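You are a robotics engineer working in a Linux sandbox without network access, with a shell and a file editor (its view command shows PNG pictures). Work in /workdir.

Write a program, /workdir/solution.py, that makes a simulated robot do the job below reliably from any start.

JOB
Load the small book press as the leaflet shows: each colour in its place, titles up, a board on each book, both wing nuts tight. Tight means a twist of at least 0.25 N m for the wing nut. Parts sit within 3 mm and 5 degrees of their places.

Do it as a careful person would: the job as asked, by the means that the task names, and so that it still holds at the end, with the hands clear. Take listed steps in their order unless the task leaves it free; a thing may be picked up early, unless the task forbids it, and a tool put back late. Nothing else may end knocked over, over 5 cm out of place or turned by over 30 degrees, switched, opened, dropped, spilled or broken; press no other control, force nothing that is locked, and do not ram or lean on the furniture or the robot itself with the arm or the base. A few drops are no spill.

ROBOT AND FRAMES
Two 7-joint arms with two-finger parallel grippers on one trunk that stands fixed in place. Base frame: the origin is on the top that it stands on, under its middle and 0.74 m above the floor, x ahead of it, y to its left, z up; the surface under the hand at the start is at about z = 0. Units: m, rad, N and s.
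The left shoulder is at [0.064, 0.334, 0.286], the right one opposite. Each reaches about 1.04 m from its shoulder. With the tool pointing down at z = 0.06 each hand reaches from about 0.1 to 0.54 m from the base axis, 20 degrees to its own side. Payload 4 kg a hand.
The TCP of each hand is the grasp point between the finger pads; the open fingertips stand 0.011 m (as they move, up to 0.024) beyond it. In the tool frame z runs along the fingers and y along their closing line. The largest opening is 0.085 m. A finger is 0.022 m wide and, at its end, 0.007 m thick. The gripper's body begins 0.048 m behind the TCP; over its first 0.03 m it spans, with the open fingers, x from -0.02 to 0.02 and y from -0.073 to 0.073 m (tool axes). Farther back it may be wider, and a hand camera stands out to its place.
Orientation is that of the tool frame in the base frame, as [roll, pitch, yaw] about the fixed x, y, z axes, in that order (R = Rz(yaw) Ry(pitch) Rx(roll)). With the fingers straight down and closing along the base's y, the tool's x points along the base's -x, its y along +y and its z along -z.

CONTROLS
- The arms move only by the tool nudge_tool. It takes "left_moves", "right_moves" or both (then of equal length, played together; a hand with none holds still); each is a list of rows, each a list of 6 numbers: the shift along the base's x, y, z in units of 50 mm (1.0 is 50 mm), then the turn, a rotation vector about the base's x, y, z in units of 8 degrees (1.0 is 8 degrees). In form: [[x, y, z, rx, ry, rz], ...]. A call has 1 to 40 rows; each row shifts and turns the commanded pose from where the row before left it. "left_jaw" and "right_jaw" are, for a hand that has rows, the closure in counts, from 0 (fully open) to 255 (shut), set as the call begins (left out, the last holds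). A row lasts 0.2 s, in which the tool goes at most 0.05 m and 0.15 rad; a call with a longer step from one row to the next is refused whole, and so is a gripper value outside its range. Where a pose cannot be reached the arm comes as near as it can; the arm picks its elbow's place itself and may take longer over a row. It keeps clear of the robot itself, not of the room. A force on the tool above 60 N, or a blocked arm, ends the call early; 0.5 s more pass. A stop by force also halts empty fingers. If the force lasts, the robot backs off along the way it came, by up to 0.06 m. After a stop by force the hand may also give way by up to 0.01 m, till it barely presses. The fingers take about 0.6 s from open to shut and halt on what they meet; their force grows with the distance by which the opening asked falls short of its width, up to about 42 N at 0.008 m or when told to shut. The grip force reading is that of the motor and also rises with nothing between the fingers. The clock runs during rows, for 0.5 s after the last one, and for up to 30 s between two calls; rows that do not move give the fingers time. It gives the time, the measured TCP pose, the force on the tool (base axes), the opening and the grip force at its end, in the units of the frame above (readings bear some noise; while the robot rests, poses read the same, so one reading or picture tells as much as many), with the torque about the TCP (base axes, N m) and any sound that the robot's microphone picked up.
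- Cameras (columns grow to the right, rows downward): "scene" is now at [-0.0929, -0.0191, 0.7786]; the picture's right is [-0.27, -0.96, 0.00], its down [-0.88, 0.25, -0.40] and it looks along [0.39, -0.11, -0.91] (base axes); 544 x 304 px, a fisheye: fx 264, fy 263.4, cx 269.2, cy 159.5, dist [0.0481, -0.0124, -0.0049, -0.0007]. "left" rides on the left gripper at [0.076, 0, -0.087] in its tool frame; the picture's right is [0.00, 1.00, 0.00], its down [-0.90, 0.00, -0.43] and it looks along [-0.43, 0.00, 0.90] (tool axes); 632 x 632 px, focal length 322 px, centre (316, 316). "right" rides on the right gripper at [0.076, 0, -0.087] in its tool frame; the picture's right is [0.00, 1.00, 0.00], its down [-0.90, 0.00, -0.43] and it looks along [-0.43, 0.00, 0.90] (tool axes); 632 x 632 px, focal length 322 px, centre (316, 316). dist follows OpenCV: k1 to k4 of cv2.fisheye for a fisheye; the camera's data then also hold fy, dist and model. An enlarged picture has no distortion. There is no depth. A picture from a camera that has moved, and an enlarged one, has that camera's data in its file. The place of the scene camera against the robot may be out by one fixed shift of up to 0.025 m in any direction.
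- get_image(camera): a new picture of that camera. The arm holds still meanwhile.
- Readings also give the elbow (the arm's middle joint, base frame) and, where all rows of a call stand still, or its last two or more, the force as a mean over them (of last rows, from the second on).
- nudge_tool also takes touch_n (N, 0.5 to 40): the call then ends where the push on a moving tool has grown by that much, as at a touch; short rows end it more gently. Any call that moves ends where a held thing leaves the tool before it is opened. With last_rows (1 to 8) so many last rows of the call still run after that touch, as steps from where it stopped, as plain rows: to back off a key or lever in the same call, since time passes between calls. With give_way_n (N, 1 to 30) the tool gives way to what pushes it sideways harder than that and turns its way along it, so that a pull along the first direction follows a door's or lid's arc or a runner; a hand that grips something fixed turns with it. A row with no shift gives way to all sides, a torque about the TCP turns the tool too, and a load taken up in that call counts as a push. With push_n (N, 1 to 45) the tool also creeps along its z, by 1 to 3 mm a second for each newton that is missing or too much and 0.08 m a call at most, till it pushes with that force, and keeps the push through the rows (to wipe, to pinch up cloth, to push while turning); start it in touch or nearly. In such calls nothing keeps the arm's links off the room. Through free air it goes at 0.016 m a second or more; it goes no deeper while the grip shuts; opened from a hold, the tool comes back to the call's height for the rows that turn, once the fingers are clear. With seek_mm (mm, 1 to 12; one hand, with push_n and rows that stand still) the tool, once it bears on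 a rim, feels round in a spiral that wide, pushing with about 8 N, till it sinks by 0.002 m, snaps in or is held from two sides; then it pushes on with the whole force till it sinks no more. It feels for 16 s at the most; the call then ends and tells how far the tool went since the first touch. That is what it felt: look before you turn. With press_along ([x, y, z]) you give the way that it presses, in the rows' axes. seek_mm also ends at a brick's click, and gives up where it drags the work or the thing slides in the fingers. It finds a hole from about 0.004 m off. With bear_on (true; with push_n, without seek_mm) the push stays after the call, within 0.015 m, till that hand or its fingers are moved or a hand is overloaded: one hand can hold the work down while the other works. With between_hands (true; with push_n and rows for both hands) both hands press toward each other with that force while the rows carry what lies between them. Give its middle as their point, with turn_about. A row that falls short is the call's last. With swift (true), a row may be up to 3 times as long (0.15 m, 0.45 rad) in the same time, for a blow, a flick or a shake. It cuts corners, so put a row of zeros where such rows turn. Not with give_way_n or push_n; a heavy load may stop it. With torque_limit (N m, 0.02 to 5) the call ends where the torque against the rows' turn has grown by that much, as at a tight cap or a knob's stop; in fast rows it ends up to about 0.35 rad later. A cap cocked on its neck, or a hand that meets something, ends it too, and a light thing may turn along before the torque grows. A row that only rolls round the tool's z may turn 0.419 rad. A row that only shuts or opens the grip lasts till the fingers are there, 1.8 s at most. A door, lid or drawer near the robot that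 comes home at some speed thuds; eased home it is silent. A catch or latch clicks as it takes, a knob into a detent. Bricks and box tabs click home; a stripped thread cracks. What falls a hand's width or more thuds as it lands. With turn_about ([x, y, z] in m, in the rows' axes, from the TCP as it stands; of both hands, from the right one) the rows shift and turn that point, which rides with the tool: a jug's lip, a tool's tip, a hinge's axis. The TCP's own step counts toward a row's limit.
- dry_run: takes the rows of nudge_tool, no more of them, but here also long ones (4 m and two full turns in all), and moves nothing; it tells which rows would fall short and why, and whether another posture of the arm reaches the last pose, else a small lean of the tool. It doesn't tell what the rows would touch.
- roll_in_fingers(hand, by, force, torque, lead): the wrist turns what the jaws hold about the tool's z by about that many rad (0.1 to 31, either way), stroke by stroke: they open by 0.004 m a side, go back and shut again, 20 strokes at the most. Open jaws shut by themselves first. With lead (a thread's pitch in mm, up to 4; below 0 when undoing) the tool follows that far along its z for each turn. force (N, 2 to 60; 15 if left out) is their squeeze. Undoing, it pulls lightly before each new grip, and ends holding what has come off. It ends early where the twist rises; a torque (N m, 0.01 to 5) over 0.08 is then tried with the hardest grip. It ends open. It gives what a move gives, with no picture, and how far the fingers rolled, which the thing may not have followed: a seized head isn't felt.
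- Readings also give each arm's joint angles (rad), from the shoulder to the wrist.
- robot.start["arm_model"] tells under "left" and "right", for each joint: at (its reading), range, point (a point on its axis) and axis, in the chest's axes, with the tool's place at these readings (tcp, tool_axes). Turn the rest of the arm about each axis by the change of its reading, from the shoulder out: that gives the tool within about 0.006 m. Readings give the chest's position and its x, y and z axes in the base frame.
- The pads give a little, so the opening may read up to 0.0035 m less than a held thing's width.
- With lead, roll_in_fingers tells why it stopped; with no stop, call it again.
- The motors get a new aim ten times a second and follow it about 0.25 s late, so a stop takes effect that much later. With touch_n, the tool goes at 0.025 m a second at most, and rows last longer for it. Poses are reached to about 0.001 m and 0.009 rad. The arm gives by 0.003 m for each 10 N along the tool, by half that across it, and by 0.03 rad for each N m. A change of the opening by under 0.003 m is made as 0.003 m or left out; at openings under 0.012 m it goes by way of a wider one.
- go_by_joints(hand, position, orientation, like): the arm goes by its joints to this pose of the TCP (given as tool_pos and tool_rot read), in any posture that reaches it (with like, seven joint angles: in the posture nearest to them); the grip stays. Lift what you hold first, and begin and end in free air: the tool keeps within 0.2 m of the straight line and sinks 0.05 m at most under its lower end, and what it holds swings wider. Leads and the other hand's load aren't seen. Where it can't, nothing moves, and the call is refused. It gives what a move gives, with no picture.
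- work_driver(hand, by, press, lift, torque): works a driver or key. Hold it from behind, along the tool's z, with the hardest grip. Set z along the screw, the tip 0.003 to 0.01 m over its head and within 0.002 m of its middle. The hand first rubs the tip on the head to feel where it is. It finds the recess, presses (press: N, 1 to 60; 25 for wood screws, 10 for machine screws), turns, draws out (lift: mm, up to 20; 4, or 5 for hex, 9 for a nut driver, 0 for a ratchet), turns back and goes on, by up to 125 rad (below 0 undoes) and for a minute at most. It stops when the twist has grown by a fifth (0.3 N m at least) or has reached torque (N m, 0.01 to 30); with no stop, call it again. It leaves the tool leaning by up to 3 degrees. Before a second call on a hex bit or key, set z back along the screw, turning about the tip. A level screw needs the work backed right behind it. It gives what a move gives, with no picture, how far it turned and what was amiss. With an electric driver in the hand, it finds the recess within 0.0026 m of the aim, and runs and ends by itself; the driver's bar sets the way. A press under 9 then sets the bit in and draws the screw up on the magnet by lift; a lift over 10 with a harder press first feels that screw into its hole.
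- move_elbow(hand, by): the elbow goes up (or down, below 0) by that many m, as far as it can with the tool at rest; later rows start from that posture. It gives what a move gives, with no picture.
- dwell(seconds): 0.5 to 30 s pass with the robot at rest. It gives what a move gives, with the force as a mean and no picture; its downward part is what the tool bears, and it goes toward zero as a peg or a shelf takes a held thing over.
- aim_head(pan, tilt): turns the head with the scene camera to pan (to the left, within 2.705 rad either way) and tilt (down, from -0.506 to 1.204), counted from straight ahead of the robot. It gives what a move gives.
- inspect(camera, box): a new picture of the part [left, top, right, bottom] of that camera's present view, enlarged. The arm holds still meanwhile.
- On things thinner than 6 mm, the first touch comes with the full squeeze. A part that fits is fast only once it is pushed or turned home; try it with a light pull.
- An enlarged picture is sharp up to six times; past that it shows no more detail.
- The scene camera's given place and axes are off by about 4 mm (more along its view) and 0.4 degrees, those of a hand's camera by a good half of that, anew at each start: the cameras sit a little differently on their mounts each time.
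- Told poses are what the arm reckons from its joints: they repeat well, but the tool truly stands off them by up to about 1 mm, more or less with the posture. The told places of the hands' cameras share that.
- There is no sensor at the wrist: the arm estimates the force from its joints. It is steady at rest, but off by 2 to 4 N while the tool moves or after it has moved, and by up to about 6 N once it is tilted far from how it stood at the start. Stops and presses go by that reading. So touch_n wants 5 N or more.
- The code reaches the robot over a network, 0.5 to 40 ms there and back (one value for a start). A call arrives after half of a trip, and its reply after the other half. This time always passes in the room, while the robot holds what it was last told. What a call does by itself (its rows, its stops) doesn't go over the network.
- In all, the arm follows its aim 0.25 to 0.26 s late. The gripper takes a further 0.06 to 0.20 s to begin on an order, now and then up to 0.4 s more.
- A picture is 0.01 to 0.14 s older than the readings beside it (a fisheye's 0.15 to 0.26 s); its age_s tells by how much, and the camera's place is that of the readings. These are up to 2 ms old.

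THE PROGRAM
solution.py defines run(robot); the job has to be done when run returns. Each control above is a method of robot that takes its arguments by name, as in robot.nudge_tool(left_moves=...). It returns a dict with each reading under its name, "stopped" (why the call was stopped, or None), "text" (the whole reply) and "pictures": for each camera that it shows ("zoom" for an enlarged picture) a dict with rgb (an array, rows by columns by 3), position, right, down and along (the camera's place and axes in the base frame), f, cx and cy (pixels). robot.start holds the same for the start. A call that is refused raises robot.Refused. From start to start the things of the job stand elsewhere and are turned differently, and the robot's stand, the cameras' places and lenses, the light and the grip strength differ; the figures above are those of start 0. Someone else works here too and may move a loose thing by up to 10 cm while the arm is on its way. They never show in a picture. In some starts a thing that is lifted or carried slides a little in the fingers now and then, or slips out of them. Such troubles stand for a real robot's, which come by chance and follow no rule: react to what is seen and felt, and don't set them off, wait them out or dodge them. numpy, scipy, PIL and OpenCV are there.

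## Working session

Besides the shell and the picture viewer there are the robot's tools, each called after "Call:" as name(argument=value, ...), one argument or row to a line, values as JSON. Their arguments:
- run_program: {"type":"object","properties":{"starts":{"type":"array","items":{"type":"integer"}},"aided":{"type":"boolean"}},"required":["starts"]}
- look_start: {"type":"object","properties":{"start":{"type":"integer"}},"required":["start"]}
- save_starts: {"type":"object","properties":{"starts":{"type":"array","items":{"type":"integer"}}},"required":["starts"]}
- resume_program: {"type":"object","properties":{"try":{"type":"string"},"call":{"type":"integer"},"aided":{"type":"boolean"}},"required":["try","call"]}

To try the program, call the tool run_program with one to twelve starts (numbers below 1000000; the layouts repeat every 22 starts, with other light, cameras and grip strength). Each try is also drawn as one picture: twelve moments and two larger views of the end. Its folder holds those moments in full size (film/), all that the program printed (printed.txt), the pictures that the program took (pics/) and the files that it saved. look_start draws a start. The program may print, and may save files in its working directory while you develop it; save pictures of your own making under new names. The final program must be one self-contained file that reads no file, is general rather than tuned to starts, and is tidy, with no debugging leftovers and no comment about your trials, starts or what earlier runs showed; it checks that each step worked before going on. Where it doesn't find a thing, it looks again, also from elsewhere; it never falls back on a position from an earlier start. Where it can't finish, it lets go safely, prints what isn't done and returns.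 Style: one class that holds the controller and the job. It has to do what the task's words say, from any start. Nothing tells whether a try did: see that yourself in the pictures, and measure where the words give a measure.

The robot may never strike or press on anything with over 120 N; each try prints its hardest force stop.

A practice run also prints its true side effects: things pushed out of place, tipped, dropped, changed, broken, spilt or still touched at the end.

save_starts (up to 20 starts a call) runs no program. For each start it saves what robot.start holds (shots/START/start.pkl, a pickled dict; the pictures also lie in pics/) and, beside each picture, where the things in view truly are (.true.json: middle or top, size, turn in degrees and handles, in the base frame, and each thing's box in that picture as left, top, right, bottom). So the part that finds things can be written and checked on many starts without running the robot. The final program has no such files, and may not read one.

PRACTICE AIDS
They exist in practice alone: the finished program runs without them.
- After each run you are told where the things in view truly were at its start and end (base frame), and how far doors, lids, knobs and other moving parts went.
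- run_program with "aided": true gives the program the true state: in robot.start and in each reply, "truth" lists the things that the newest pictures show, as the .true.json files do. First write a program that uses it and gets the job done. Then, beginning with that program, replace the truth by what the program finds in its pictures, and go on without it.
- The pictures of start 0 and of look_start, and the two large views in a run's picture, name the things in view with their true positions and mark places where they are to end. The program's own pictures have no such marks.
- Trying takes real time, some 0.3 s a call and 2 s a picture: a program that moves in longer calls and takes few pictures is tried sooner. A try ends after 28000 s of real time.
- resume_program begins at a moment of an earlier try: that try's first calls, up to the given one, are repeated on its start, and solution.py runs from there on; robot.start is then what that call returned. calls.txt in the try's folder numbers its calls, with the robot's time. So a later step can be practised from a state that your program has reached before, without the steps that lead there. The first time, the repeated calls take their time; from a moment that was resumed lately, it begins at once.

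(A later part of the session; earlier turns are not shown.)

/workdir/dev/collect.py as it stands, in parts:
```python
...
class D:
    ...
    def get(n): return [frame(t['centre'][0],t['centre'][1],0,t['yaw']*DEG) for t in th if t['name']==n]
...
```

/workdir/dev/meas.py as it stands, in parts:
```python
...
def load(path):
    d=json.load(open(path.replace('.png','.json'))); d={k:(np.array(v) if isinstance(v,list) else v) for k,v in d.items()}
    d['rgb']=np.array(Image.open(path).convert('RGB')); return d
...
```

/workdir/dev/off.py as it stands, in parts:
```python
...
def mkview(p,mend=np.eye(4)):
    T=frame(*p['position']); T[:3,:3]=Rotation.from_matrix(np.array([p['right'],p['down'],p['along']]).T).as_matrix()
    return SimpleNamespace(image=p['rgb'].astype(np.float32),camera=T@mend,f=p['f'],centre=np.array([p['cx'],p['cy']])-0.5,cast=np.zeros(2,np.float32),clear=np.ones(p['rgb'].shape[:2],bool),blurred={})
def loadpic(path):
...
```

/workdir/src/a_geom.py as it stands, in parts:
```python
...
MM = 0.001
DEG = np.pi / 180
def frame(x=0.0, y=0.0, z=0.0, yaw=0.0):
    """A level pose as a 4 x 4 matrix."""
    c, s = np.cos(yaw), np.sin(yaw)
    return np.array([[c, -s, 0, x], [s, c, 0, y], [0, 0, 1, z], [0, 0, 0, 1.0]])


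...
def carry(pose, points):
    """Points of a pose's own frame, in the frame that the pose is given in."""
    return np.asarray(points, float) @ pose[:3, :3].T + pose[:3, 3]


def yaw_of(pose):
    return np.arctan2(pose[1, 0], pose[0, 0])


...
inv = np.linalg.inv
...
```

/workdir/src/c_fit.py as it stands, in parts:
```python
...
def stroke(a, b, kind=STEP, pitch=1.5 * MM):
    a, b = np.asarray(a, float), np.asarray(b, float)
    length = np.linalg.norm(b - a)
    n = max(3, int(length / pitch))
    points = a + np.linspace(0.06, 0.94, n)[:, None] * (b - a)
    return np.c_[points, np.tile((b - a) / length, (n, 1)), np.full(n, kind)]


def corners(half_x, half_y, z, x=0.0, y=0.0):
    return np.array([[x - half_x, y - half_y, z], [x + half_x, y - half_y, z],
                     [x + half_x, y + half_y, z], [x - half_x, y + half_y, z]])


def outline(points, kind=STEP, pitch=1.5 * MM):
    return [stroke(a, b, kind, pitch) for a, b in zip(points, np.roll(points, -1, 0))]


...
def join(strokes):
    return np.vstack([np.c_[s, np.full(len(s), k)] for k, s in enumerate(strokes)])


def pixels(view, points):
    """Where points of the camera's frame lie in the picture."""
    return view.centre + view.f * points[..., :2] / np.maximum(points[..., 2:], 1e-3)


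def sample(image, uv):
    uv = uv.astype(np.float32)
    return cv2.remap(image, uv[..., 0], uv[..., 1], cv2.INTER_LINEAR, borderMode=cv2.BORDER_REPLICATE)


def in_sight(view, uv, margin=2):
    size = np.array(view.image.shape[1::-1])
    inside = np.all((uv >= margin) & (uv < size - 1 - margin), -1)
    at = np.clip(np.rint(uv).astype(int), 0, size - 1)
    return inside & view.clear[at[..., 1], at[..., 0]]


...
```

View /workdir/dev/m.png

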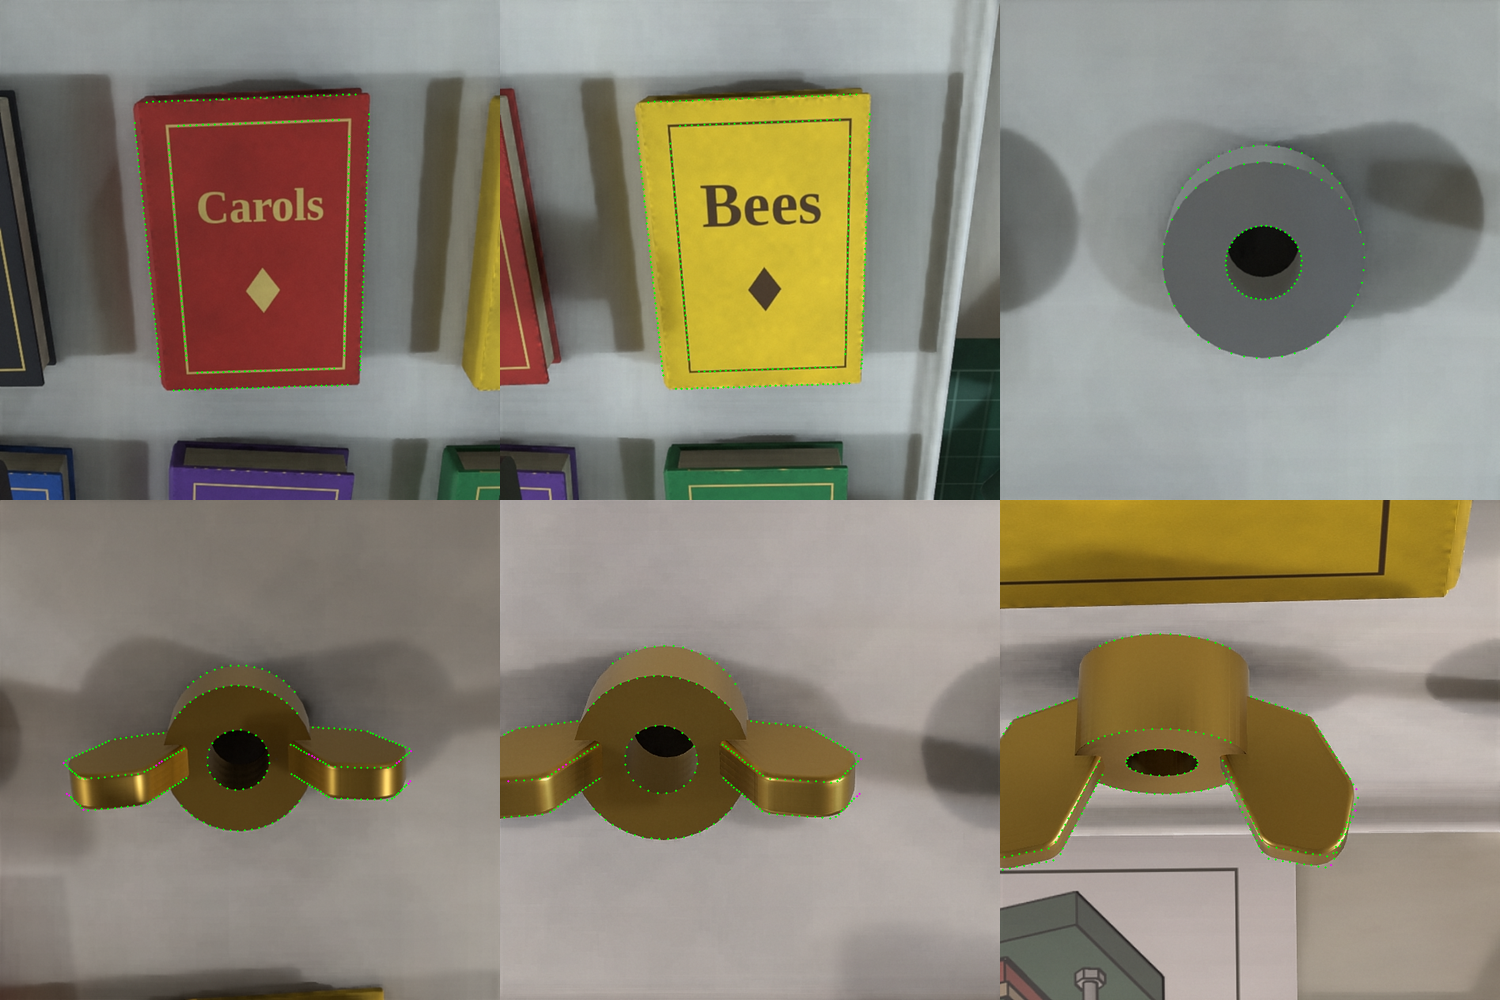

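```bash
cd /workdir; cat > src/b_const.py <<'EOF'

# ---------------------------------------------------------------- the press and its parts
# A part's frame has its origin under its middle. The press's x runs from post to post and its
# y points to the fence; a book's y points to the head of its title.

BASE = np.array([240, 110, 22]) * MM
FENCE = np.array([150, 8, 30]) * MM
FENCE_Y = 43 * MM
PATCH = np.array([56.2, 76.2]) * MM
STACK_X = 42 * MM
POST_X, POST_TOP, POST_RADIUS = 102 * MM, 132 * MM, 4 * MM
THREAD_PITCH = 1.25 * MM
HUB_RADIUS, HUB_HEIGHT = 10.4 * MM, 12 * MM
WING = np.array([[10.3, 4.3], [17.9, 7.1], [23.4, 17.1], [19.8, 24.6], [12.2, 23.2], [7.1, 12.0]]) * MM
SIZE = {"book": np.array([52, 72, 14]) * MM, "board": np.array([56, 74, 9]) * MM,
        "beam": np.array([236, 34, 18]) * MM, "collar": np.array([24, 24, 9]) * MM,
        "nut": np.array([47, 20.8, 24.6]) * MM}

# The leaflet's layers from the bottom up, left and right as seen with the fence at the back.
LAYERS = [("red", "blue"), ("board", "board"), ("green", "yellow"), ("board", "board"),
          ("purple", "black"), ("board", "board")]
BOOKS = ("red", "blue", "green", "yellow", "purple", "black")

# Colours as log(red / green) and log(blue / green), and how far glare or shade may scale them.
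TINTS = {"red": (1.2, 0.0, 0.4, 1.4), "blue": (-0.62, 0.66, 0.4, 1.6),
         "green": (-0.95, -0.58, 0.4, 1.4), "yellow": (0.2, -1.25, 0.45, 1.6),
         "purple": (0.52, 0.88, 0.35, 1.4), "black": (-0.03, 0.12, 0.0, 1.6),
         "board": (0.14, -0.27, 0.55, 1.7), "beam": (0.46, -0.28, 0.45, 1.6),
         "collar": (0.0, 0.02, 0.0, 1.0), "nut": (0.27, -1.0, 0.5, 1.8),
         "base": (-0.36, -0.18, 0.3, 1.6), "fence": (0.31, -0.5, 0.5, 1.8)}
PAPER_TINT = np.array([0.04, -0.1])

# ---------------------------------------------------------------- the robot

HANDS = {"left": 1, "right": -1}
SHOULDER = np.array([0.062, 0.333, 0.286])
WRIST_BACK = 0.3095  # from the TCP to the wrist's bend
WRIST_RANGE = (0.252, 0.722)  # from the shoulder to the wrist's bend
OPEN = 85 * MM
EOF
cat > src/d_find.py <<'EOF'


# ---------------------------------------------------------------- the models

def kind_of(name):
    return "book" if name in BOOKS else name


def box_edges(size, eye, y=0.0, z=0.0, rounding=0.3 * MM, pitch=1.5 * MM):
    """A box's top edges, and the bottom edges of the sides that face the eye."""
    half = size[:2] / 2 - 0.4 * rounding
    top = outline(corners(*half, z + size[2] - 0.4 * rounding, y=y), pitch=pitch)
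    foot = outline(corners(*half, z + 0.4 * rounding, y=y), pitch=pitch)
    facing = np.array([y - eye[1], eye[0], eye[1] - y, -eye[0]]) - half[[1, 0, 1, 0]]
    shown = facing * size[2] / max(eye[2] - z, 0.01) > 0.5 * MM
    return top, foot, shown


def slab_model(kind):
    def model(eye):
        top, foot, shown = box_edges(SIZE[kind], eye, pitch=3 * MM if kind == "beam" else 1.5 * MM)
        strokes = top + [edge for edge, s in zip(foot, shown) if s]
        if kind == "beam":
            strokes += [arc(4.85 * MM, SIZE[kind][2], DARK, x) for x in (-POST_X, POST_X)]
        return join(strokes)
    return model


def cover_model(eye):
    """A book's front cover with its printed border."""
    z = SIZE["book"][2]
    return join(outline(corners(20.15 * MM, 30.65 * MM, z, x=1.45 * MM), LINE, 1 * MM)
                + outline(corners(25.85 * MM, 35.8 * MM, z - 0.2 * MM), STEP, 2.5 * MM))


def collar_model(eye):
    radius, height = SIZE["collar"][0] / 2, SIZE["collar"][2]
    toward = np.arctan2(eye[1], eye[0])
    return join([arc(radius, height), arc(4.5 * MM, height, n=32),
                 arc(radius, 0, start=toward - 1, span=2, n=16)])


def nut_model(eye):
    toward = np.arctan2(eye[1], eye[0])
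    strokes = [arc(HUB_RADIUS, HUB_HEIGHT, start=a + 0.4, span=np.pi - 0.8, n=24) for a in (0, np.pi)]
    strokes += [arc(4.3 * MM, HUB_HEIGHT, n=32), arc(HUB_RADIUS, 0, start=toward - 1, span=2, n=20)]
    for side in (-1, 1):
        for face in (-1, 1):
            rim = np.c_[side * WING[:, 0], np.full(len(WING), face * 2.2 * MM), WING[:, 1]]
            for a, b in zip(rim, rim[1:]):
                outward = np.cross(b - a, [0, -side, 0]) * -1
                if face * (eye[1] - a[1]) > 0 or outward @ (eye - a) > 0:
                    strokes.append(stroke(a, b, pitch=1.2 * MM))
    wings = [([x - 5 * MM, -2 * MM, 10 * MM], [x + 5 * MM, 2 * MM, 22 * MM]) for x in (-16 * MM, 16 * MM)]
    return unhidden(join(strokes), eye, wings)


def post_strokes(eye, x, low):
    """A post's two flanks from the height low up, and its tip."""
    toward = np.arctan2(eye[1], eye[0] - x)
    flank = 3.9 * MM * np.array([-np.sin(toward), np.cos(toward), 0])
    strokes = [arc(3 * MM, POST_TOP, x=x, n=24),
               arc(POST_RADIUS, POST_TOP - 2 * MM, x=x, start=toward + 1.3, span=2 * np.pi - 2.6, n=20)]
    if np.hypot(eye[1], eye[0] - x) > 3 * POST_RADIUS:
        strokes += [stroke([x, 0, low] + k * flank, [x, 0, POST_TOP - 3 * MM] + k * flank, pitch=2 * MM)
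                    for k in (-1, 1)]
    return strokes


def patch_strokes(x):
    return outline(corners(*PATCH / 2, BASE[2] + 0.2 * MM, x=x), LIGHT)


def fence_box():
    return ([-FENCE[0] / 2, FENCE_Y - FENCE[1] / 2, BASE[2]],
            [FENCE[0] / 2, FENCE_Y + FENCE[1] / 2, BASE[2] + FENCE[2]])


def patches_model(eye):
    return unhidden(join(patch_strokes(-STACK_X) + patch_strokes(STACK_X)), eye, [fence_box()])


def press_model(load):
    """The press's edges that show beside its load, a list of boxes in its frame."""
    def model(eye):
        top, foot, shown = box_edges(BASE, eye, rounding=1.5 * MM, pitch=2.5 * MM)
        strokes = [low if s else high for high, low, s in zip(top, foot, shown)]
        top, foot, shown = box_edges(FENCE, eye, FENCE_Y, BASE[2], 0.8 * MM, 2.5 * MM)
        strokes += [low if s else high for high, low, s in zip(top, foot, shown)]
        for side in (-1, 1):
            strokes += post_strokes(eye, side * POST_X, BASE[2] + 10 * MM)
            if not any(low[0] < side * STACK_X < high[0] for low, high in load):
                strokes += patch_strokes(side * STACK_X)
        return unhidden(join(strokes), eye, load + [fence_box()])
    return model


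def unhidden(rows, eye, boxes):
    """The rows of a model that none of the boxes hides from the eye."""
    ray = eye - rows[:, :3]
    ray[np.abs(ray) < 1e-9] = 1e-9
    keep = np.ones(len(rows), bool)
    for low, high in boxes:
        a, b = (np.add(low, 0.5 * MM) - rows[:, :3]) / ray, (np.add(high, -0.5 * MM) - rows[:, :3]) / ray
        keep &= np.maximum(np.minimum(a, b).max(1), 0) >= np.maximum(a, b).min(1)
    return rows[keep]


MODELS = {"book": cover_model, "board": slab_model("board"), "beam": slab_model("beam"),
          "collar": collar_model, "nut": nut_model}


# ---------------------------------------------------------------- searching a picture

def grid(xs, ys, z):
    return np.array([[x, y, z] for x in xs for y in ys])


def stencil(name, load=()):
    """What a search looks for: edges, points of known colours, the yaws to try and its grain."""
    kind = kind_of(name)
    if kind == "press":
        top = BASE[2] + FENCE[2]
        edges = outline(corners(*BASE[:2] / 2, BASE[2]), pitch=20 * MM)
        edges += outline(corners(*FENCE[:2] / 2, top, y=FENCE_Y), pitch=15 * MM)[::2]
        if not load:
            edges += [edge[::8] for x in (-STACK_X, STACK_X) for edge in patch_strokes(x)]
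        colours = {"base": grid(np.array([-110, -85, 85, 110]) * MM, np.array([-45, -25, 25]) * MM, BASE[2]),
                   "fence": grid(np.linspace(-60, 60, 7) * MM, [FENCE_Y], top)}
        return np.vstack(edges), colours, np.arange(0, 360, 3) * DEG, 2.5 * MM
    x, y, z = SIZE[kind]
    if kind == "collar":
        edges = np.vstack([arc(x / 2, z, n=20), arc(4.5 * MM, z, n=12)])
        return edges, {name: arc(8.5 * MM, z, n=8)[:, :3]}, [0.0], 1 * MM
    if kind == "nut":
        edges = np.vstack([arc(HUB_RADIUS, HUB_HEIGHT, start=a + 0.6, span=np.pi - 1.2, n=5) for a in (0, np.pi)]
                          + [arc(4.3 * MM, HUB_HEIGHT, n=8)])
        wings = grid(np.array([-20, -17, -14, 14, 17, 20]) * MM, [0], 18 * MM)
        hub = arc(7.5 * MM, HUB_HEIGHT, n=6)[:, :3]
        return edges, {name: np.vstack([hub, wings])}, np.arange(0, 180, 12) * DEG, 1.2 * MM
    edges = np.vstack(outline(corners(x / 2, y / 2, z), pitch=max(x, y) / 10))
    inside = grid(np.array([-0.3, -0.15, 0.15, 0.3]) * x, np.array([-0.32, 0, 0.32]) * y, z)
    return edges, {name: inside}, np.arange(0, 180, 3 if kind == "beam" else 6) * DEG, 2 * MM


def tint(view, rgb):
    tone = np.log(rgb + 6.0)
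    return np.stack([tone[..., 0] - tone[..., 1], tone[..., 2] - tone[..., 1]], -1) - view.cast


def likeness(tints, name):
    """From 0 to 1, how well tints match a named colour."""
    a, b, least, most = TINTS[name]
    own = np.array([a, b], np.float32)
    nearest = np.clip(tints @ own / (own @ own), least, most)[..., None] * own
    spread = 0.1 + 0.12 * np.linalg.norm(nearest, axis=-1)
    return 1 / (1 + (np.linalg.norm(tints - nearest, axis=-1) / spread) ** 4)


def colours_at(view, pose, points):
    """The picture's colours at points of a pose's frame, and which of them are in sight."""
    points = carry(inv(view.camera) @ pose, points)
    uv = pixels(view, points)
    return sample(view.image, uv.reshape(-1, uv.shape[-2], 2)).reshape(points.shape), in_sight(view, uv)


def search(view, name, level, middle, half, load=(), most=8):
    """Likely poses of a thing that rests on a level, within half of middle, with their scores."""
    edges, colours, yaws, grain = stencil(name, load)
    pad = int(np.linalg.norm(edges[:, :2], axis=1).max() / grain) + 14
    nx, ny = (2 * (np.asarray(half) / grain).astype(int) + 1) * np.ones(2, int)
    xs, ys = (middle[k] + (np.arange(n + 2 * pad) - pad - n // 2) * grain for k, n in enumerate((nx, ny)))
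    blur = 0.4 * grain * view.f / abs(view.camera[2, 3] - level)
    soft = SimpleNamespace(**{**vars(view), "image": cv2.GaussianBlur(view.image, (0, 0), max(blur, 0.3))})
    plans = {}

    def plan(z):
        if z not in plans:
            plans[z] = colours_at(soft, frame(z=level + z), np.dstack([*np.meshgrid(xs, ys), np.zeros((len(ys), len(xs)))]))
        return plans[z]

    def contrasts(z):
        rgb, seen = plan(z)
        tone = cv2.GaussianBlur(np.log(rgb + 15.0), (0, 0), 0.8)
        gx, gy = (cv2.Sobel(tone, cv2.CV_32F, *d, scale=1 / 8) for d in ((1, 0), (0, 1)))
        power = [np.sqrt(((gy * np.cos(a) - gx * np.sin(a)) ** 2).mean(-1)) for a in np.arange(8) * np.pi / 8]
        seen = cv2.erode(seen.astype(np.uint8), np.ones((5, 5), np.uint8)) > 0
        return [np.where(seen, np.maximum(power[k] - 0.7 * power[k - 4], 0) / (power[k] + 0.03), 0.15).astype(np.float32)
                for k in range(8)]

    edge_maps = {z: contrasts(z) for z in np.unique(edges[:, 2])}
    colour_maps = {(colour, z): np.where(plan(z)[1], likeness(tint(view, plan(z)[0]), colour), 0.3).astype(np.float32)
                   for colour, points in colours.items() for z in np.unique(points[:, 2])}

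    def mean_of(maps, points, yaw):
        total = np.zeros((ny, nx), np.float32)
        for chart, (i, j, _) in zip(maps, np.rint(carry(frame(yaw=yaw), points) / grain).astype(int) + pad):
            total += chart[j:j + ny, i:i + nx]
        return total / len(maps)

    best, best_yaw = np.zeros((2, ny, nx), np.float32)
    for yaw in yaws:
        bins = np.rint((np.arctan2(edges[:, 4], edges[:, 3]) + yaw) * 8 / np.pi).astype(int) % 8
        score = mean_of([edge_maps[z][k] for z, k in zip(edges[:, 2], bins)], edges[:, :3], yaw)
        for colour, points in colours.items():
            score *= 0.15 + 0.85 * mean_of([colour_maps[colour, z] for z in points[:, 2]], points, yaw)
        best_yaw[score > best] = yaw
        best = np.maximum(best, score)
    found = []
    while len(found) < most and best.max() > 0.14:
        j, i = np.unravel_index(np.argmax(best), best.shape)
        found.append((float(best[j, i]), frame(xs[i + pad], ys[j + pad], level, best_yaw[j, i])))
        cv2.circle(best, (int(i), int(j)), int(min(SIZE.get(kind_of(name), BASE)[:2]) * 0.7 / grain), 0, -1)
    return found


def lettering(view, pose):
    """How much print a book's cover shows where the title belongs, and at its other end."""
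    band = grid(np.r_[-15:-5.5:0.7, 6:15.5:0.7] * MM, np.r_[9:17:0.7] * MM, SIZE["book"][2])
    amounts = []
    for turn in (0, np.pi):
        rgb, seen = colours_at(view, pose @ frame(yaw=turn), band)
        light = rgb[seen].mean(-1)
        amounts.append(np.std(light) / (np.mean(light) + 20) if seen.mean() > 0.3 else 0.0)
    return amounts


def colour_match(view, name, pose):
    rgb, seen = colours_at(view, pose, stencil(name)[1][name])
    if seen.sum() < 3:
        return 0.0
    typical = np.median(tint(view, rgb[seen]), 0)
    own = float(likeness(typical, name))
    rivals = max(likeness(typical, other) for other in BOOKS + ("board",))
    return own if kind_of(name) not in ("book", "board") or own >= 0.8 * rivals else 0.0


def measure(view, name, pose, freedom, reach=4 * MM):
    """A part's pose from its edges, starting from a near one."""
    kind = kind_of(name)
    freedom = np.array(freedom, float)
    if kind == "collar":
        freedom[5] = 1e-6
    titled = None
    if kind == "book":
        head, foot = lettering(view, pose)
        pose = pose @ frame(yaw=np.pi * (foot > head))
        titled = max(head, foot) > 0.045 and max(head, foot) > 1.8 * min(head, foot)
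    result = fit([view], pose, MODELS[kind], freedom, reach)
    result.name, result.titled, result.colour = name, titled, colour_match(view, name, result.pose)
    result.quality = result.support * result.colour
    return result
EOF
cat > dev/t4.py <<'EOF'
from off import *
import time
mends=pickle.load(open('mends.pkl','rb'))
ims=[]
for run in('007_start3','007_start7'):
    L=[e for e in pickle.load(open(f'/workdir/runs/{run}/data.pkl','rb')) if e[0]=='pic']
    for e in L:
        if e[2]!='survey': continue
        v=mkview(e[3],mends[run,e[1]]); v.cast=np.zeros(2,np.float32); v.clear[365:]=False
        mid=[0.33,v.camera[1,3]]
        print(run,e[1])
        for name in('press',)+BOOKS+('board','beam','collar','nut'):
            t=time.time(); c=search(v,name,0 if name=='press' else 0.003,mid,[0.22,0.4]); t=time.time()-t
            out=[]
            for s,P in c:
                if name=='press': r=fit([v],P,press_model([]),[.01,.01,.001,.002,.002,.1],5*MM); r.colour=1; r.titled=None
                else: r=measure(v,name,P,[.005,.005,.003,.01,.01,.15],3*MM)
                out.append('(%d,%d,%d|%.2f s%.2f c%.1f%s)'%(r.pose[0,3]*1000,r.pose[1,3]*1000,yaw_of(r.pose)/DEG,s,r.support,r.colour,'T' if r.titled else ''))
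            print('  %-6s %.1fs'%(name,t),' '.join(out[:7]))
EOF
sed -i 's/clear=np.ones(p/cast=np.zeros(2,np.float32),clear=np.ones(p/' dev/off.py; cd dev; python3 t4.py
```

```text
007_start3 left
  press  0.3s (352,204,-37|0.68 s0.97 c1.0) (395,279,143|0.24 s0.30 c1.0) (328,73,179|0.20 s0.43 c1.0) (297,545,0|0.20 s0.27 c1.0) (292,250,-37|0.19 s0.44 c1.0) (419,153,-36|0.18 s0.49 c1.0) (409,75,178|0.14 s0.41 c1.0)
  red    0.1s (369,469,-87|0.70 s0.99 c1.0T) (333,466,-173|0.17 s0.36 c0.7) (372,505,83|0.16 s0.58 c0.0) (410,468,-5|0.14 s0.28 c0.1)
  blue   0.1s (271,551,-92|0.68 s1.00 c1.0T) (307,548,0|0.27 s0.53 c0.0) (259,587,-86|0.17 s0.50 c0.0) (369,551,-89|0.17 s0.99 c0.0T) (235,552,85|0.16 s0.28 c0.7T) (251,520,-1|0.15 s0.51 c0.0) (297,581,-89|0.14 s0.54 c0.0)
  green  0.1s (271,388,-88|0.64 s1.00 c1.0T) (304,308,90|0.40 s0.57 c0.9) (317,81,-179|0.36 s0.40 c0.7) (247,60,89|0.32 s0.69 c0.7) (181,353,-90|0.31 s0.60 c0.6) (305,113,-89|0.30 s0.57 c0.8) (179,20,0|0.30 s0.39 c0.7)
  yellow 0.1s (370,388,-87|0.74 s1.00 c1.0T) (407,385,-93|0.23 s0.41 c0.0) (338,368,-179|0.19 s0.43 c0.0T) (371,423,84|0.18 s0.50 c0.0) (432,560,-173|0.17 s0.41 c0.0T) (467,368,3|0.16 s0.58 c0.0T) (338,407,0|0.15 s0.35 c0.0T)
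  purple 0.1s (271,469,-92|0.54 s1.00 c0.8T) (308,468,2|0.22 s0.46 c0.8) (276,505,95|0.15 s0.47 c0.0) (251,438,-1|0.15 s0.46 c0.0)
  black  0.1s (369,551,-89|0.77 s0.99 c1.0T) (313,228,-37|0.61 s0.16 c0.9T) (379,71,-89|0.52 s0.20 c1.0) (489,9,0|0.51 s0.17 c1.0) (388,176,-37|0.51 s0.16 c0.6) (183,-54,0|0.45 s0.33 c0.9) (434,447,179|0.43 s0.26 c1.0)
  board  0.1s (358,-24,89|0.81 s1.00 c1.0) (259,-26,88|0.78 s0.91 c1.0) (261,-108,92|0.66 s1.00 c0.9) (384,175,145|0.55 s0.57 c0.7) (359,-93,92|0.40 s0.68 c1.0) (315,226,142|0.39 s0.52 c0.0) (407,204,143|0.32 s0.51 c0.8)
  beam   0.1s (441,-71,90|0.29 s0.77 c1.0) (440,-16,91|0.22 s0.54 c1.0) (443,-93,92|0.22 s0.62 c1.0) (440,-48,91|0.21 s0.58 c1.0) (435,28,95|0.21 s0.35 c0.4) (433,51,96|0.20 s0.22 c0.5) (462,31,2|0.18 s0.22 c0.0)
  collar 0.2s (450,445,0|0.56 s0.96 c1.0) (450,495,0|0.54 s0.94 c1.0) (450,478,0|0.38 s0.46 c1.0) (452,430,0|0.36 s0.61 c1.0) (227,346,0|0.35 s0.56 c1.0) (394,541,0|0.31 s0.65 c1.0) (347,524,0|0.31 s0.64 c1.0)
  nut    0.2s (449,385,85|0.69 s0.77 c1.0) (449,555,93|0.57 s0.90 c1.0) (384,406,155|0.30 s0.55 c0.8) (361,387,118|0.29 s0.34 c0.7) (451,542,119|0.27 s0.62 c0.0) (382,374,0|0.27 s0.39 c0.7) (381,391,0|0.26 s0.40 c0.8)
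007_start3 right
  press  0.3s (264,-68,-89|0.19 s0.52 c1.0)
  red    0.1s 
  blue   0.1s (209,-383,-98|0.63 s0.45 c1.0) (268,-379,98|0.50 s0.34 c1.0) (281,-324,6|0.49 s0.38 c1.0T) (304,-365,0|0.45 s0.29 c1.0T) (219,-313,-88|0.45 s0.36 c1.0) (244,-347,-102|0.40 s0.30 c1.0T) (204,-348,5|0.37 s0.34 c1.0)
  green  0.1s (313,60,179|0.43 s0.68 c0.8) (260,58,0|0.34 s0.53 c0.7) (175,-11,90|0.33 s0.74 c0.7) (207,57,0|0.30 s0.79 c0.7) (259,103,0|0.30 s0.39 c0.8) (211,103,0|0.29 s1.00 c0.7) (315,98,0|0.27 s0.64 c0.8T)
  yellow 0.1s (188,-319,-179|0.27 s0.63 c0.0) (200,-382,-96|0.26 s0.40 c0.0) (309,-303,77|0.22 s0.42 c0.6) (321,-377,2|0.22 s0.57 c0.0T) (158,-368,-10|0.18 s0.35 c1.0) (223,-416,-41|0.17 s0.55 c0.0T) (273,-382,164|0.17 s0.47 c0.0)
  purple 0.1s 
  black  0.1s (319,-557,-90|0.49 s0.35 c0.9T) (379,-557,89|0.48 s0.36 c0.9) (278,-557,-89|0.48 s0.29 c1.0T) (177,-75,179|0.47 s0.07 c0.9) (377,46,-89|0.45 s0.32 c0.9T) (376,-274,-179|0.43 s0.19 c1.0) (490,-201,0|0.39 s0.13 c1.0)
  board  0.1s (356,-23,88|0.85 s1.00 c1.0) (259,-107,92|0.84 s0.67 c1.0) (258,-25,89|0.84 s0.83 c1.0) (357,-106,92|0.83 s0.78 c1.0) (358,-187,93|0.79 s1.00 c1.0) (261,-189,94|0.79 s0.87 c1.0) (357,-376,0|0.45 s0.36 c1.0)
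  beam   0.1s (440,-104,91|0.68 s1.00 c1.0) (441,-124,91|0.59 s0.73 c1.0) (440,-79,90|0.53 s0.68 c1.0) (441,-147,90|0.48 s0.64 c1.0) (439,-58,91|0.47 s0.59 c1.0) (439,-27,90|0.36 s0.61 c1.0) (442,-170,91|0.35 s0.53 c1.0)
  collar 0.2s (316,-584,0|0.44 s0.68 c0.9) (327,-562,0|0.42 s0.51 c0.9) (390,-584,0|0.41 s0.48 c0.9) (282,-582,0|0.40 s0.60 c1.0) (369,-585,0|0.33 s0.56 c0.9) (462,-560,0|0.32 s0.46 c0.9) (330,-579,0|0.30 s0.59 c0.9)
  nut    0.2s (173,-360,82|0.45 s0.23 c1.0) (324,-398,35|0.41 s0.54 c1.0) (181,-298,50|0.39 s0.37 c1.0) (173,-315,73|0.38 s0.42 c1.0) (170,-340,83|0.36 s0.29 c1.0) (174,-395,107|0.35 s0.49 c1.0) (323,-298,128|0.35 s0.49 c0.8)
007_start7 left
  press  0.3s 
  red    0.1s (380,148,91|0.70 s0.99 c1.0T) (416,152,-89|0.27 s0.36 c1.0T) (337,152,-93|0.17 s0.37 c0.0T)
  blue   0.1s (259,233,-91|0.67 s1.00 c1.0T) (295,232,5|0.20 s0.28 c0.0) (223,234,88|0.17 s0.36 c0.0T)
  green  0.1s (265,69,-87|0.68 s1.00 c1.0T) (185,61,0|0.52 s0.76 c1.0) (183,4,179|0.28 s0.64 c0.9) (246,-6,89|0.26 s0.54 c0.6) (197,-30,89|0.25 s0.34 c0.8) (223,68,89|0.24 s0.54 c1.0T) (298,72,-175|0.23 s0.41 c0.2)
  yellow 0.1s (363,73,-86|0.71 s1.00 c1.0T) (326,70,92|0.22 s0.47 c0.0) (419,63,-88|0.21 s0.22 c0.0) (421,259,-173|0.16 s0.42 c0.0T) (377,107,155|0.16 s0.36 c0.8) (360,37,-166|0.15 s0.40 c0.0T)
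  purple 0.1s (262,151,-91|0.70 s1.00 c1.0T) (308,149,85|0.19 s0.45 c0.0T) (256,115,92|0.16 s0.37 c0.0) (258,188,-77|0.15 s0.41 c0.0) (357,237,-87|0.14 s0.97 c0.0T)
  black  0.1s (357,237,-87|0.73 s0.97 c1.0T) (346,-37,-83|0.48 s0.21 c1.0T) (422,256,178|0.44 s0.46 c0.9T) (396,-31,-83|0.41 s0.43 c0.9T) (423,86,-179|0.39 s0.39 c0.9T) (322,235,93|0.38 s0.51 c1.0) (322,153,175|0.36 s0.31 c0.9T)
  board  0.1s (376,17,94|0.47 s0.81 c1.0) (364,240,89|0.42 s0.47 c0.9) (245,286,96|0.41 s0.41 c1.0) (178,124,89|0.40 s0.46 c1.0) (465,0,90|0.39 s0.55 c0.9) (363,436,0|0.38 s0.39 c1.0) (421,254,8|0.35 s0.60 c0.0)
  beam   0.1s (401,488,6|0.46 s0.65 c1.0) (424,484,0|0.44 s0.56 c1.0) (378,484,2|0.44 s0.65 c1.0) (331,482,0|0.43 s0.68 c1.0) (285,480,4|0.42 s0.63 c1.0) (307,481,0|0.40 s0.58 c1.0) (354,482,5|0.38 s0.55 c1.0)
  collar 0.2s (441,132,0|0.66 s0.99 c1.0) (439,182,0|0.56 s0.76 c1.0) (348,235,0|0.30 s0.33 c1.0) (222,33,0|0.29 s0.66 c0.8) (382,244,0|0.28 s0.43 c0.9) (356,-38,0|0.28 s0.46 c1.0) (383,222,0|0.28 s0.65 c0.6)
  nut    0.2s (437,242,94|0.77 s0.84 c1.0) (443,72,92|0.66 s0.88 c1.0) (380,80,121|0.38 s0.60 c1.0) (391,74,96|0.34 s0.71 c1.0) (354,71,2|0.33 s0.32 c1.0) (377,95,21|0.33 s0.70 c1.0) (376,57,11|0.32 s0.50 c1.0)
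007_start7 right
  press  0.3s (377,-129,-81|0.67 s0.71 c1.0) (325,-253,179|0.21 s0.38 c1.0) (275,-357,-90|0.21 s0.44 c1.0) (365,-46,-82|0.16 s0.54 c1.0) (462,-114,99|0.15 s0.37 c1.0)
  red    0.1s (548,-287,0|0.16 s0.36 c0.0) (370,-409,-89|0.14 s0.23 c0.0)
  blue   0.1s (215,-634,91|0.36 s0.55 c1.0) (267,-635,86|0.28 s0.71 c1.0T) (305,-634,91|0.19 s0.66 c1.0T) (548,-287,0|0.16 s0.36 c0.0) (242,-606,-82|0.16 s0.33 c0.0)
  green  0.1s (268,65,-86|0.68 s0.64 c1.0T) (174,46,-89|0.49 s0.25 c1.0) (270,-19,90|0.46 s0.65 c1.0) (180,-297,-89|0.44 s0.17 c0.9) (279,-249,89|0.43 s0.74 c1.0) (292,-102,-89|0.36 s0.59 c1.0) (279,-149,-90|0.34 s0.87 c1.0)
  yellow 0.1s (363,69,94|0.54 s0.83 c1.0) (228,-587,-89|0.43 s0.44 c1.0) (301,-589,83|0.40 s0.52 c1.0) (264,-586,89|0.37 s0.47 c1.0) (196,-616,156|0.31 s0.33 c1.0T) (305,69,90|0.19 s0.49 c0.6) (331,-608,22|0.18 s0.46 c1.0T)
  purple 0.1s (253,141,89|0.26 s0.81 c1.0) (548,-287,0|0.16 s0.36 c0.0)
  black  0.1s (496,-306,-2|0.50 s0.22 c1.0) (377,-275,-89|0.43 s0.27 c1.0) (494,-490,0|0.40 s0.33 c1.0) (384,-563,90|0.40 s0.31 c0.8) (457,-291,92|0.35 s0.41 c1.0) (426,50,0|0.33 s0.48 c0.9T) (335,-499,2|0.33 s0.18 c1.0)
  board  0.1s (369,-410,90|0.82 s0.78 c1.0) (369,-328,88|0.80 s1.00 c1.0) (271,-410,90|0.80 s0.67 c1.0) (271,-328,88|0.79 s0.88 c1.0) (369,-491,92|0.77 s0.78 c1.0) (271,-491,93|0.76 s0.67 c1.0) (371,-81,97|0.74 s0.61 c1.0)
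  beam   0.1s (451,-410,89|0.72 s0.97 c1.0) (451,-385,89|0.67 s0.75 c1.0) (451,-362,89|0.51 s0.60 c1.0) (451,-434,89|0.51 s0.69 c1.0) (451,-458,89|0.44 s0.65 c1.0) (453,-340,88|0.39 s0.47 c1.0) (389,-417,90|0.35 s0.45 c0.8)
  collar 0.2s (481,-284,0|0.36 s0.56 c1.0) (481,-527,0|0.34 s0.57 c1.0) (229,-528,0|0.32 s0.57 c1.0) (222,19,0|0.31 s0.56 c0.9) (387,-224,0|0.30 s0.34 c1.0) (366,-288,0|0.28 s0.34 c1.0) (357,-367,0|0.27 s0.32 c1.0)
  nut    0.2s (177,-620,67|0.42 s0.48 c1.0) (338,56,107|0.35 s0.51 c1.0) (353,73,144|0.33 s0.39 c1.0) (172,-634,81|0.33 s0.50 c1.0) (360,60,120|0.31 s0.42 c1.0) (182,-604,47|0.31 s0.45 c1.0) (199,-604,22|0.31 s0.43 c1.0)
```

```bash
cd /workdir && ls -la . src dev runs && cat src/a_geom.py src/b_const.py
```

```text
.:
total 40
drwxr-xr-x  8 agent agent 4096 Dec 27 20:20 .
drwxr-xr-x 22 root  root  4096 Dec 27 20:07 ..
drwxr-xr-x  2 agent agent 4096 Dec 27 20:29 dev
drwxr-xr-x  2 agent agent 4096 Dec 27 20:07 pics
drwxr-xr-x  8 agent agent 4096 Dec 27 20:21 runs
drwxr-xr-x 26 agent agent 4096 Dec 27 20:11 shots
-rw-r--r--  1 agent agent 5308 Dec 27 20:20 solution.py
drwxr-xr-x  2 agent agent 4096 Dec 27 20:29 src
drwxr-xr-x  3 agent agent 4096 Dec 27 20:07 start0

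dev:
total 11176
drwxr-xr-x 2 agent agent    4096 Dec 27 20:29 .
drwxr-xr-x 8 agent agent    4096 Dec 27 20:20 ..
-rw-r--r-- 1 agent agent    1855 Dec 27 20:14 base.py
-rw-r--r-- 1 agent agent    4180 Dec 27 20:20 collect.py
-rw-r--r-- 1 agent agent    2713 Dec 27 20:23 dims.py
-rw-r--r-- 1 agent agent 1613337 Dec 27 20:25 m.png
-rw-r--r-- 1 agent agent 2763444 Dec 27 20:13 m2.png
-rw-r--r-- 1 agent agent     709 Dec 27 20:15 meas.py
-rw-r--r-- 1 agent agent     819 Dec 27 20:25 mends.pkl
-rw-r--r-- 1 agent agent     878 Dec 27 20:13 mont.py
-rw-r--r-- 1 agent agent    2046 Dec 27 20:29 off.py
-rw-r--r-- 1 agent agent 3544522 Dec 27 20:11 scenes0.png
-rw-r--r-- 1 agent agent 3455767 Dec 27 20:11 scenes1.png
-rw-r--r-- 1 agent agent     928 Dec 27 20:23 t1.py
-rw-r--r-- 1 agent agent    2041 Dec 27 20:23 t2.py
-rw-r--r-- 1 agent agent    4137 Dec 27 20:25 t3.py
-rw-r--r-- 1 agent agent    1048 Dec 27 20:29 t4.py

runs:
total 32
drwxr-xr-x 8 agent agent 4096 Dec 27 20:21 .
drwxr-xr-x 8 agent agent 4096 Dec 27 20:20 ..
drwxr-xr-x 3 agent agent 4096 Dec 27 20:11 003_start3
drwxr-xr-x 4 agent agent 4096 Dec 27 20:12 004_start0
drwxr-xr-x 4 agent agent 4096 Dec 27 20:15 005_start22
drwxr-xr-x 4 agent agent 4096 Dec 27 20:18 006_start22
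drwxr-xr-x 4 agent agent 4096 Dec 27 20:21 007_start3
drwxr-xr-x 4 agent agent 4096 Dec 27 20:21 007_start7

src:
total 36
drwxr-xr-x 2 agent agent  4096 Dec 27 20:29 .
drwxr-xr-x 8 agent agent  4096 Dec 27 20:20 ..
-rw-r--r-- 1 agent agent  1128 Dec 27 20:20 a_geom.py
-rw-r--r-- 1 agent agent  2028 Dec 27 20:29 b_const.py
-rw-r--r-- 1 agent agent  7488 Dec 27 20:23 c_fit.py
-rw-r--r-- 1 agent agent 11755 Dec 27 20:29 d_find.py
"""Loads the small book press: books, boards, beam, collars and wing nuts."""
from types import SimpleNamespace

import cv2
import numpy as np
from scipy.spatial.transform import Rotation

MM = 0.001
DEG = np.pi / 180


def frame(x=0.0, y=0.0, z=0.0, yaw=0.0):
    """A level pose as a 4 x 4 matrix."""
    c, s = np.cos(yaw), np.sin(yaw)
    return np.array([[c, -s, 0, x], [s, c, 0, y], [0, 0, 1, z], [0, 0, 0, 1.0]])


def screw(shift, turn):
    """The pose made of a shift and a rotation vector."""
    pose = frame(*shift)
    pose[:3, :3] = Rotation.from_rotvec(turn).as_matrix()
    return pose


def rotvec(pose):
    return Rotation.from_matrix(pose[:3, :3]).as_rotvec()


def carry(pose, points):
    """Points of a pose's own frame, in the frame that the pose is given in."""
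    return np.asarray(points, float) @ pose[:3, :3].T + pose[:3, 3]


def yaw_of(pose):
    return np.arctan2(pose[1, 0], pose[0, 0])


def wrap(angle, period=2 * np.pi):
    return (angle + period / 2) % period - period / 2


def raised(pose, dz):
    return frame(z=dz) @ pose


inv = np.linalg.inv
DOWN = np.diag([1.0, -1.0, -1.0, 1.0])

# ---------------------------------------------------------------- the press and its parts
# A part's frame has its origin under its middle. The press's x runs from post to post and its
# y points to the fence; a book's y points to the head of its title.

BASE = np.array([240, 110, 22]) * MM
FENCE = np.array([150, 8, 30]) * MM
FENCE_Y = 43 * MM
PATCH = np.array([56.2, 76.2]) * MM
STACK_X = 42 * MM
POST_X, POST_TOP, POST_RADIUS = 102 * MM, 132 * MM, 4 * MM
THREAD_PITCH = 1.25 * MM
HUB_RADIUS, HUB_HEIGHT = 10.4 * MM, 12 * MM
WING = np.array([[10.3, 4.3], [17.9, 7.1], [23.4, 17.1], [19.8, 24.6], [12.2, 23.2], [7.1, 12.0]]) * MM
SIZE = {"book": np.array([52, 72, 14]) * MM, "board": np.array([56, 74, 9]) * MM,
        "beam": np.array([236, 34, 18]) * MM, "collar": np.array([24, 24, 9]) * MM,
        "nut": np.array([47, 20.8, 24.6]) * MM}

# The leaflet's layers from the bottom up, left and right as seen with the fence at the back.
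LAYERS = [("red", "blue"), ("board", "board"), ("green", "yellow"), ("board", "board"),
          ("purple", "black"), ("board", "board")]
BOOKS = ("red", "blue", "green", "yellow", "purple", "black")

# Colours as log(red / green) and log(blue / green), and how far glare or shade may scale them.
TINTS = {"red": (1.2, 0.0, 0.4, 1.4), "blue": (-0.62, 0.66, 0.4, 1.6),
         "green": (-0.95, -0.58, 0.4, 1.4), "yellow": (0.2, -1.25, 0.45, 1.6),
         "purple": (0.52, 0.88, 0.35, 1.4), "black": (-0.03, 0.12, 0.0, 1.6),
         "board": (0.14, -0.27, 0.55, 1.7), "beam": (0.46, -0.28, 0.45, 1.6),
         "collar": (0.0, 0.02, 0.0, 1.0), "nut": (0.27, -1.0, 0.5, 1.8),
         "base": (-0.36, -0.18, 0.3, 1.6), "fence": (0.31, -0.5, 0.5, 1.8)}
PAPER_TINT = np.array([0.04, -0.1])

# ---------------------------------------------------------------- the robot

HANDS = {"left": 1, "right": -1}
SHOULDER = np.array([0.062, 0.333, 0.286])
WRIST_BACK = 0.3095  # from the TCP to the wrist's bend
WRIST_RANGE = (0.252, 0.722)  # from the shoulder to the wrist's bend
OPEN = 85 * MM
```

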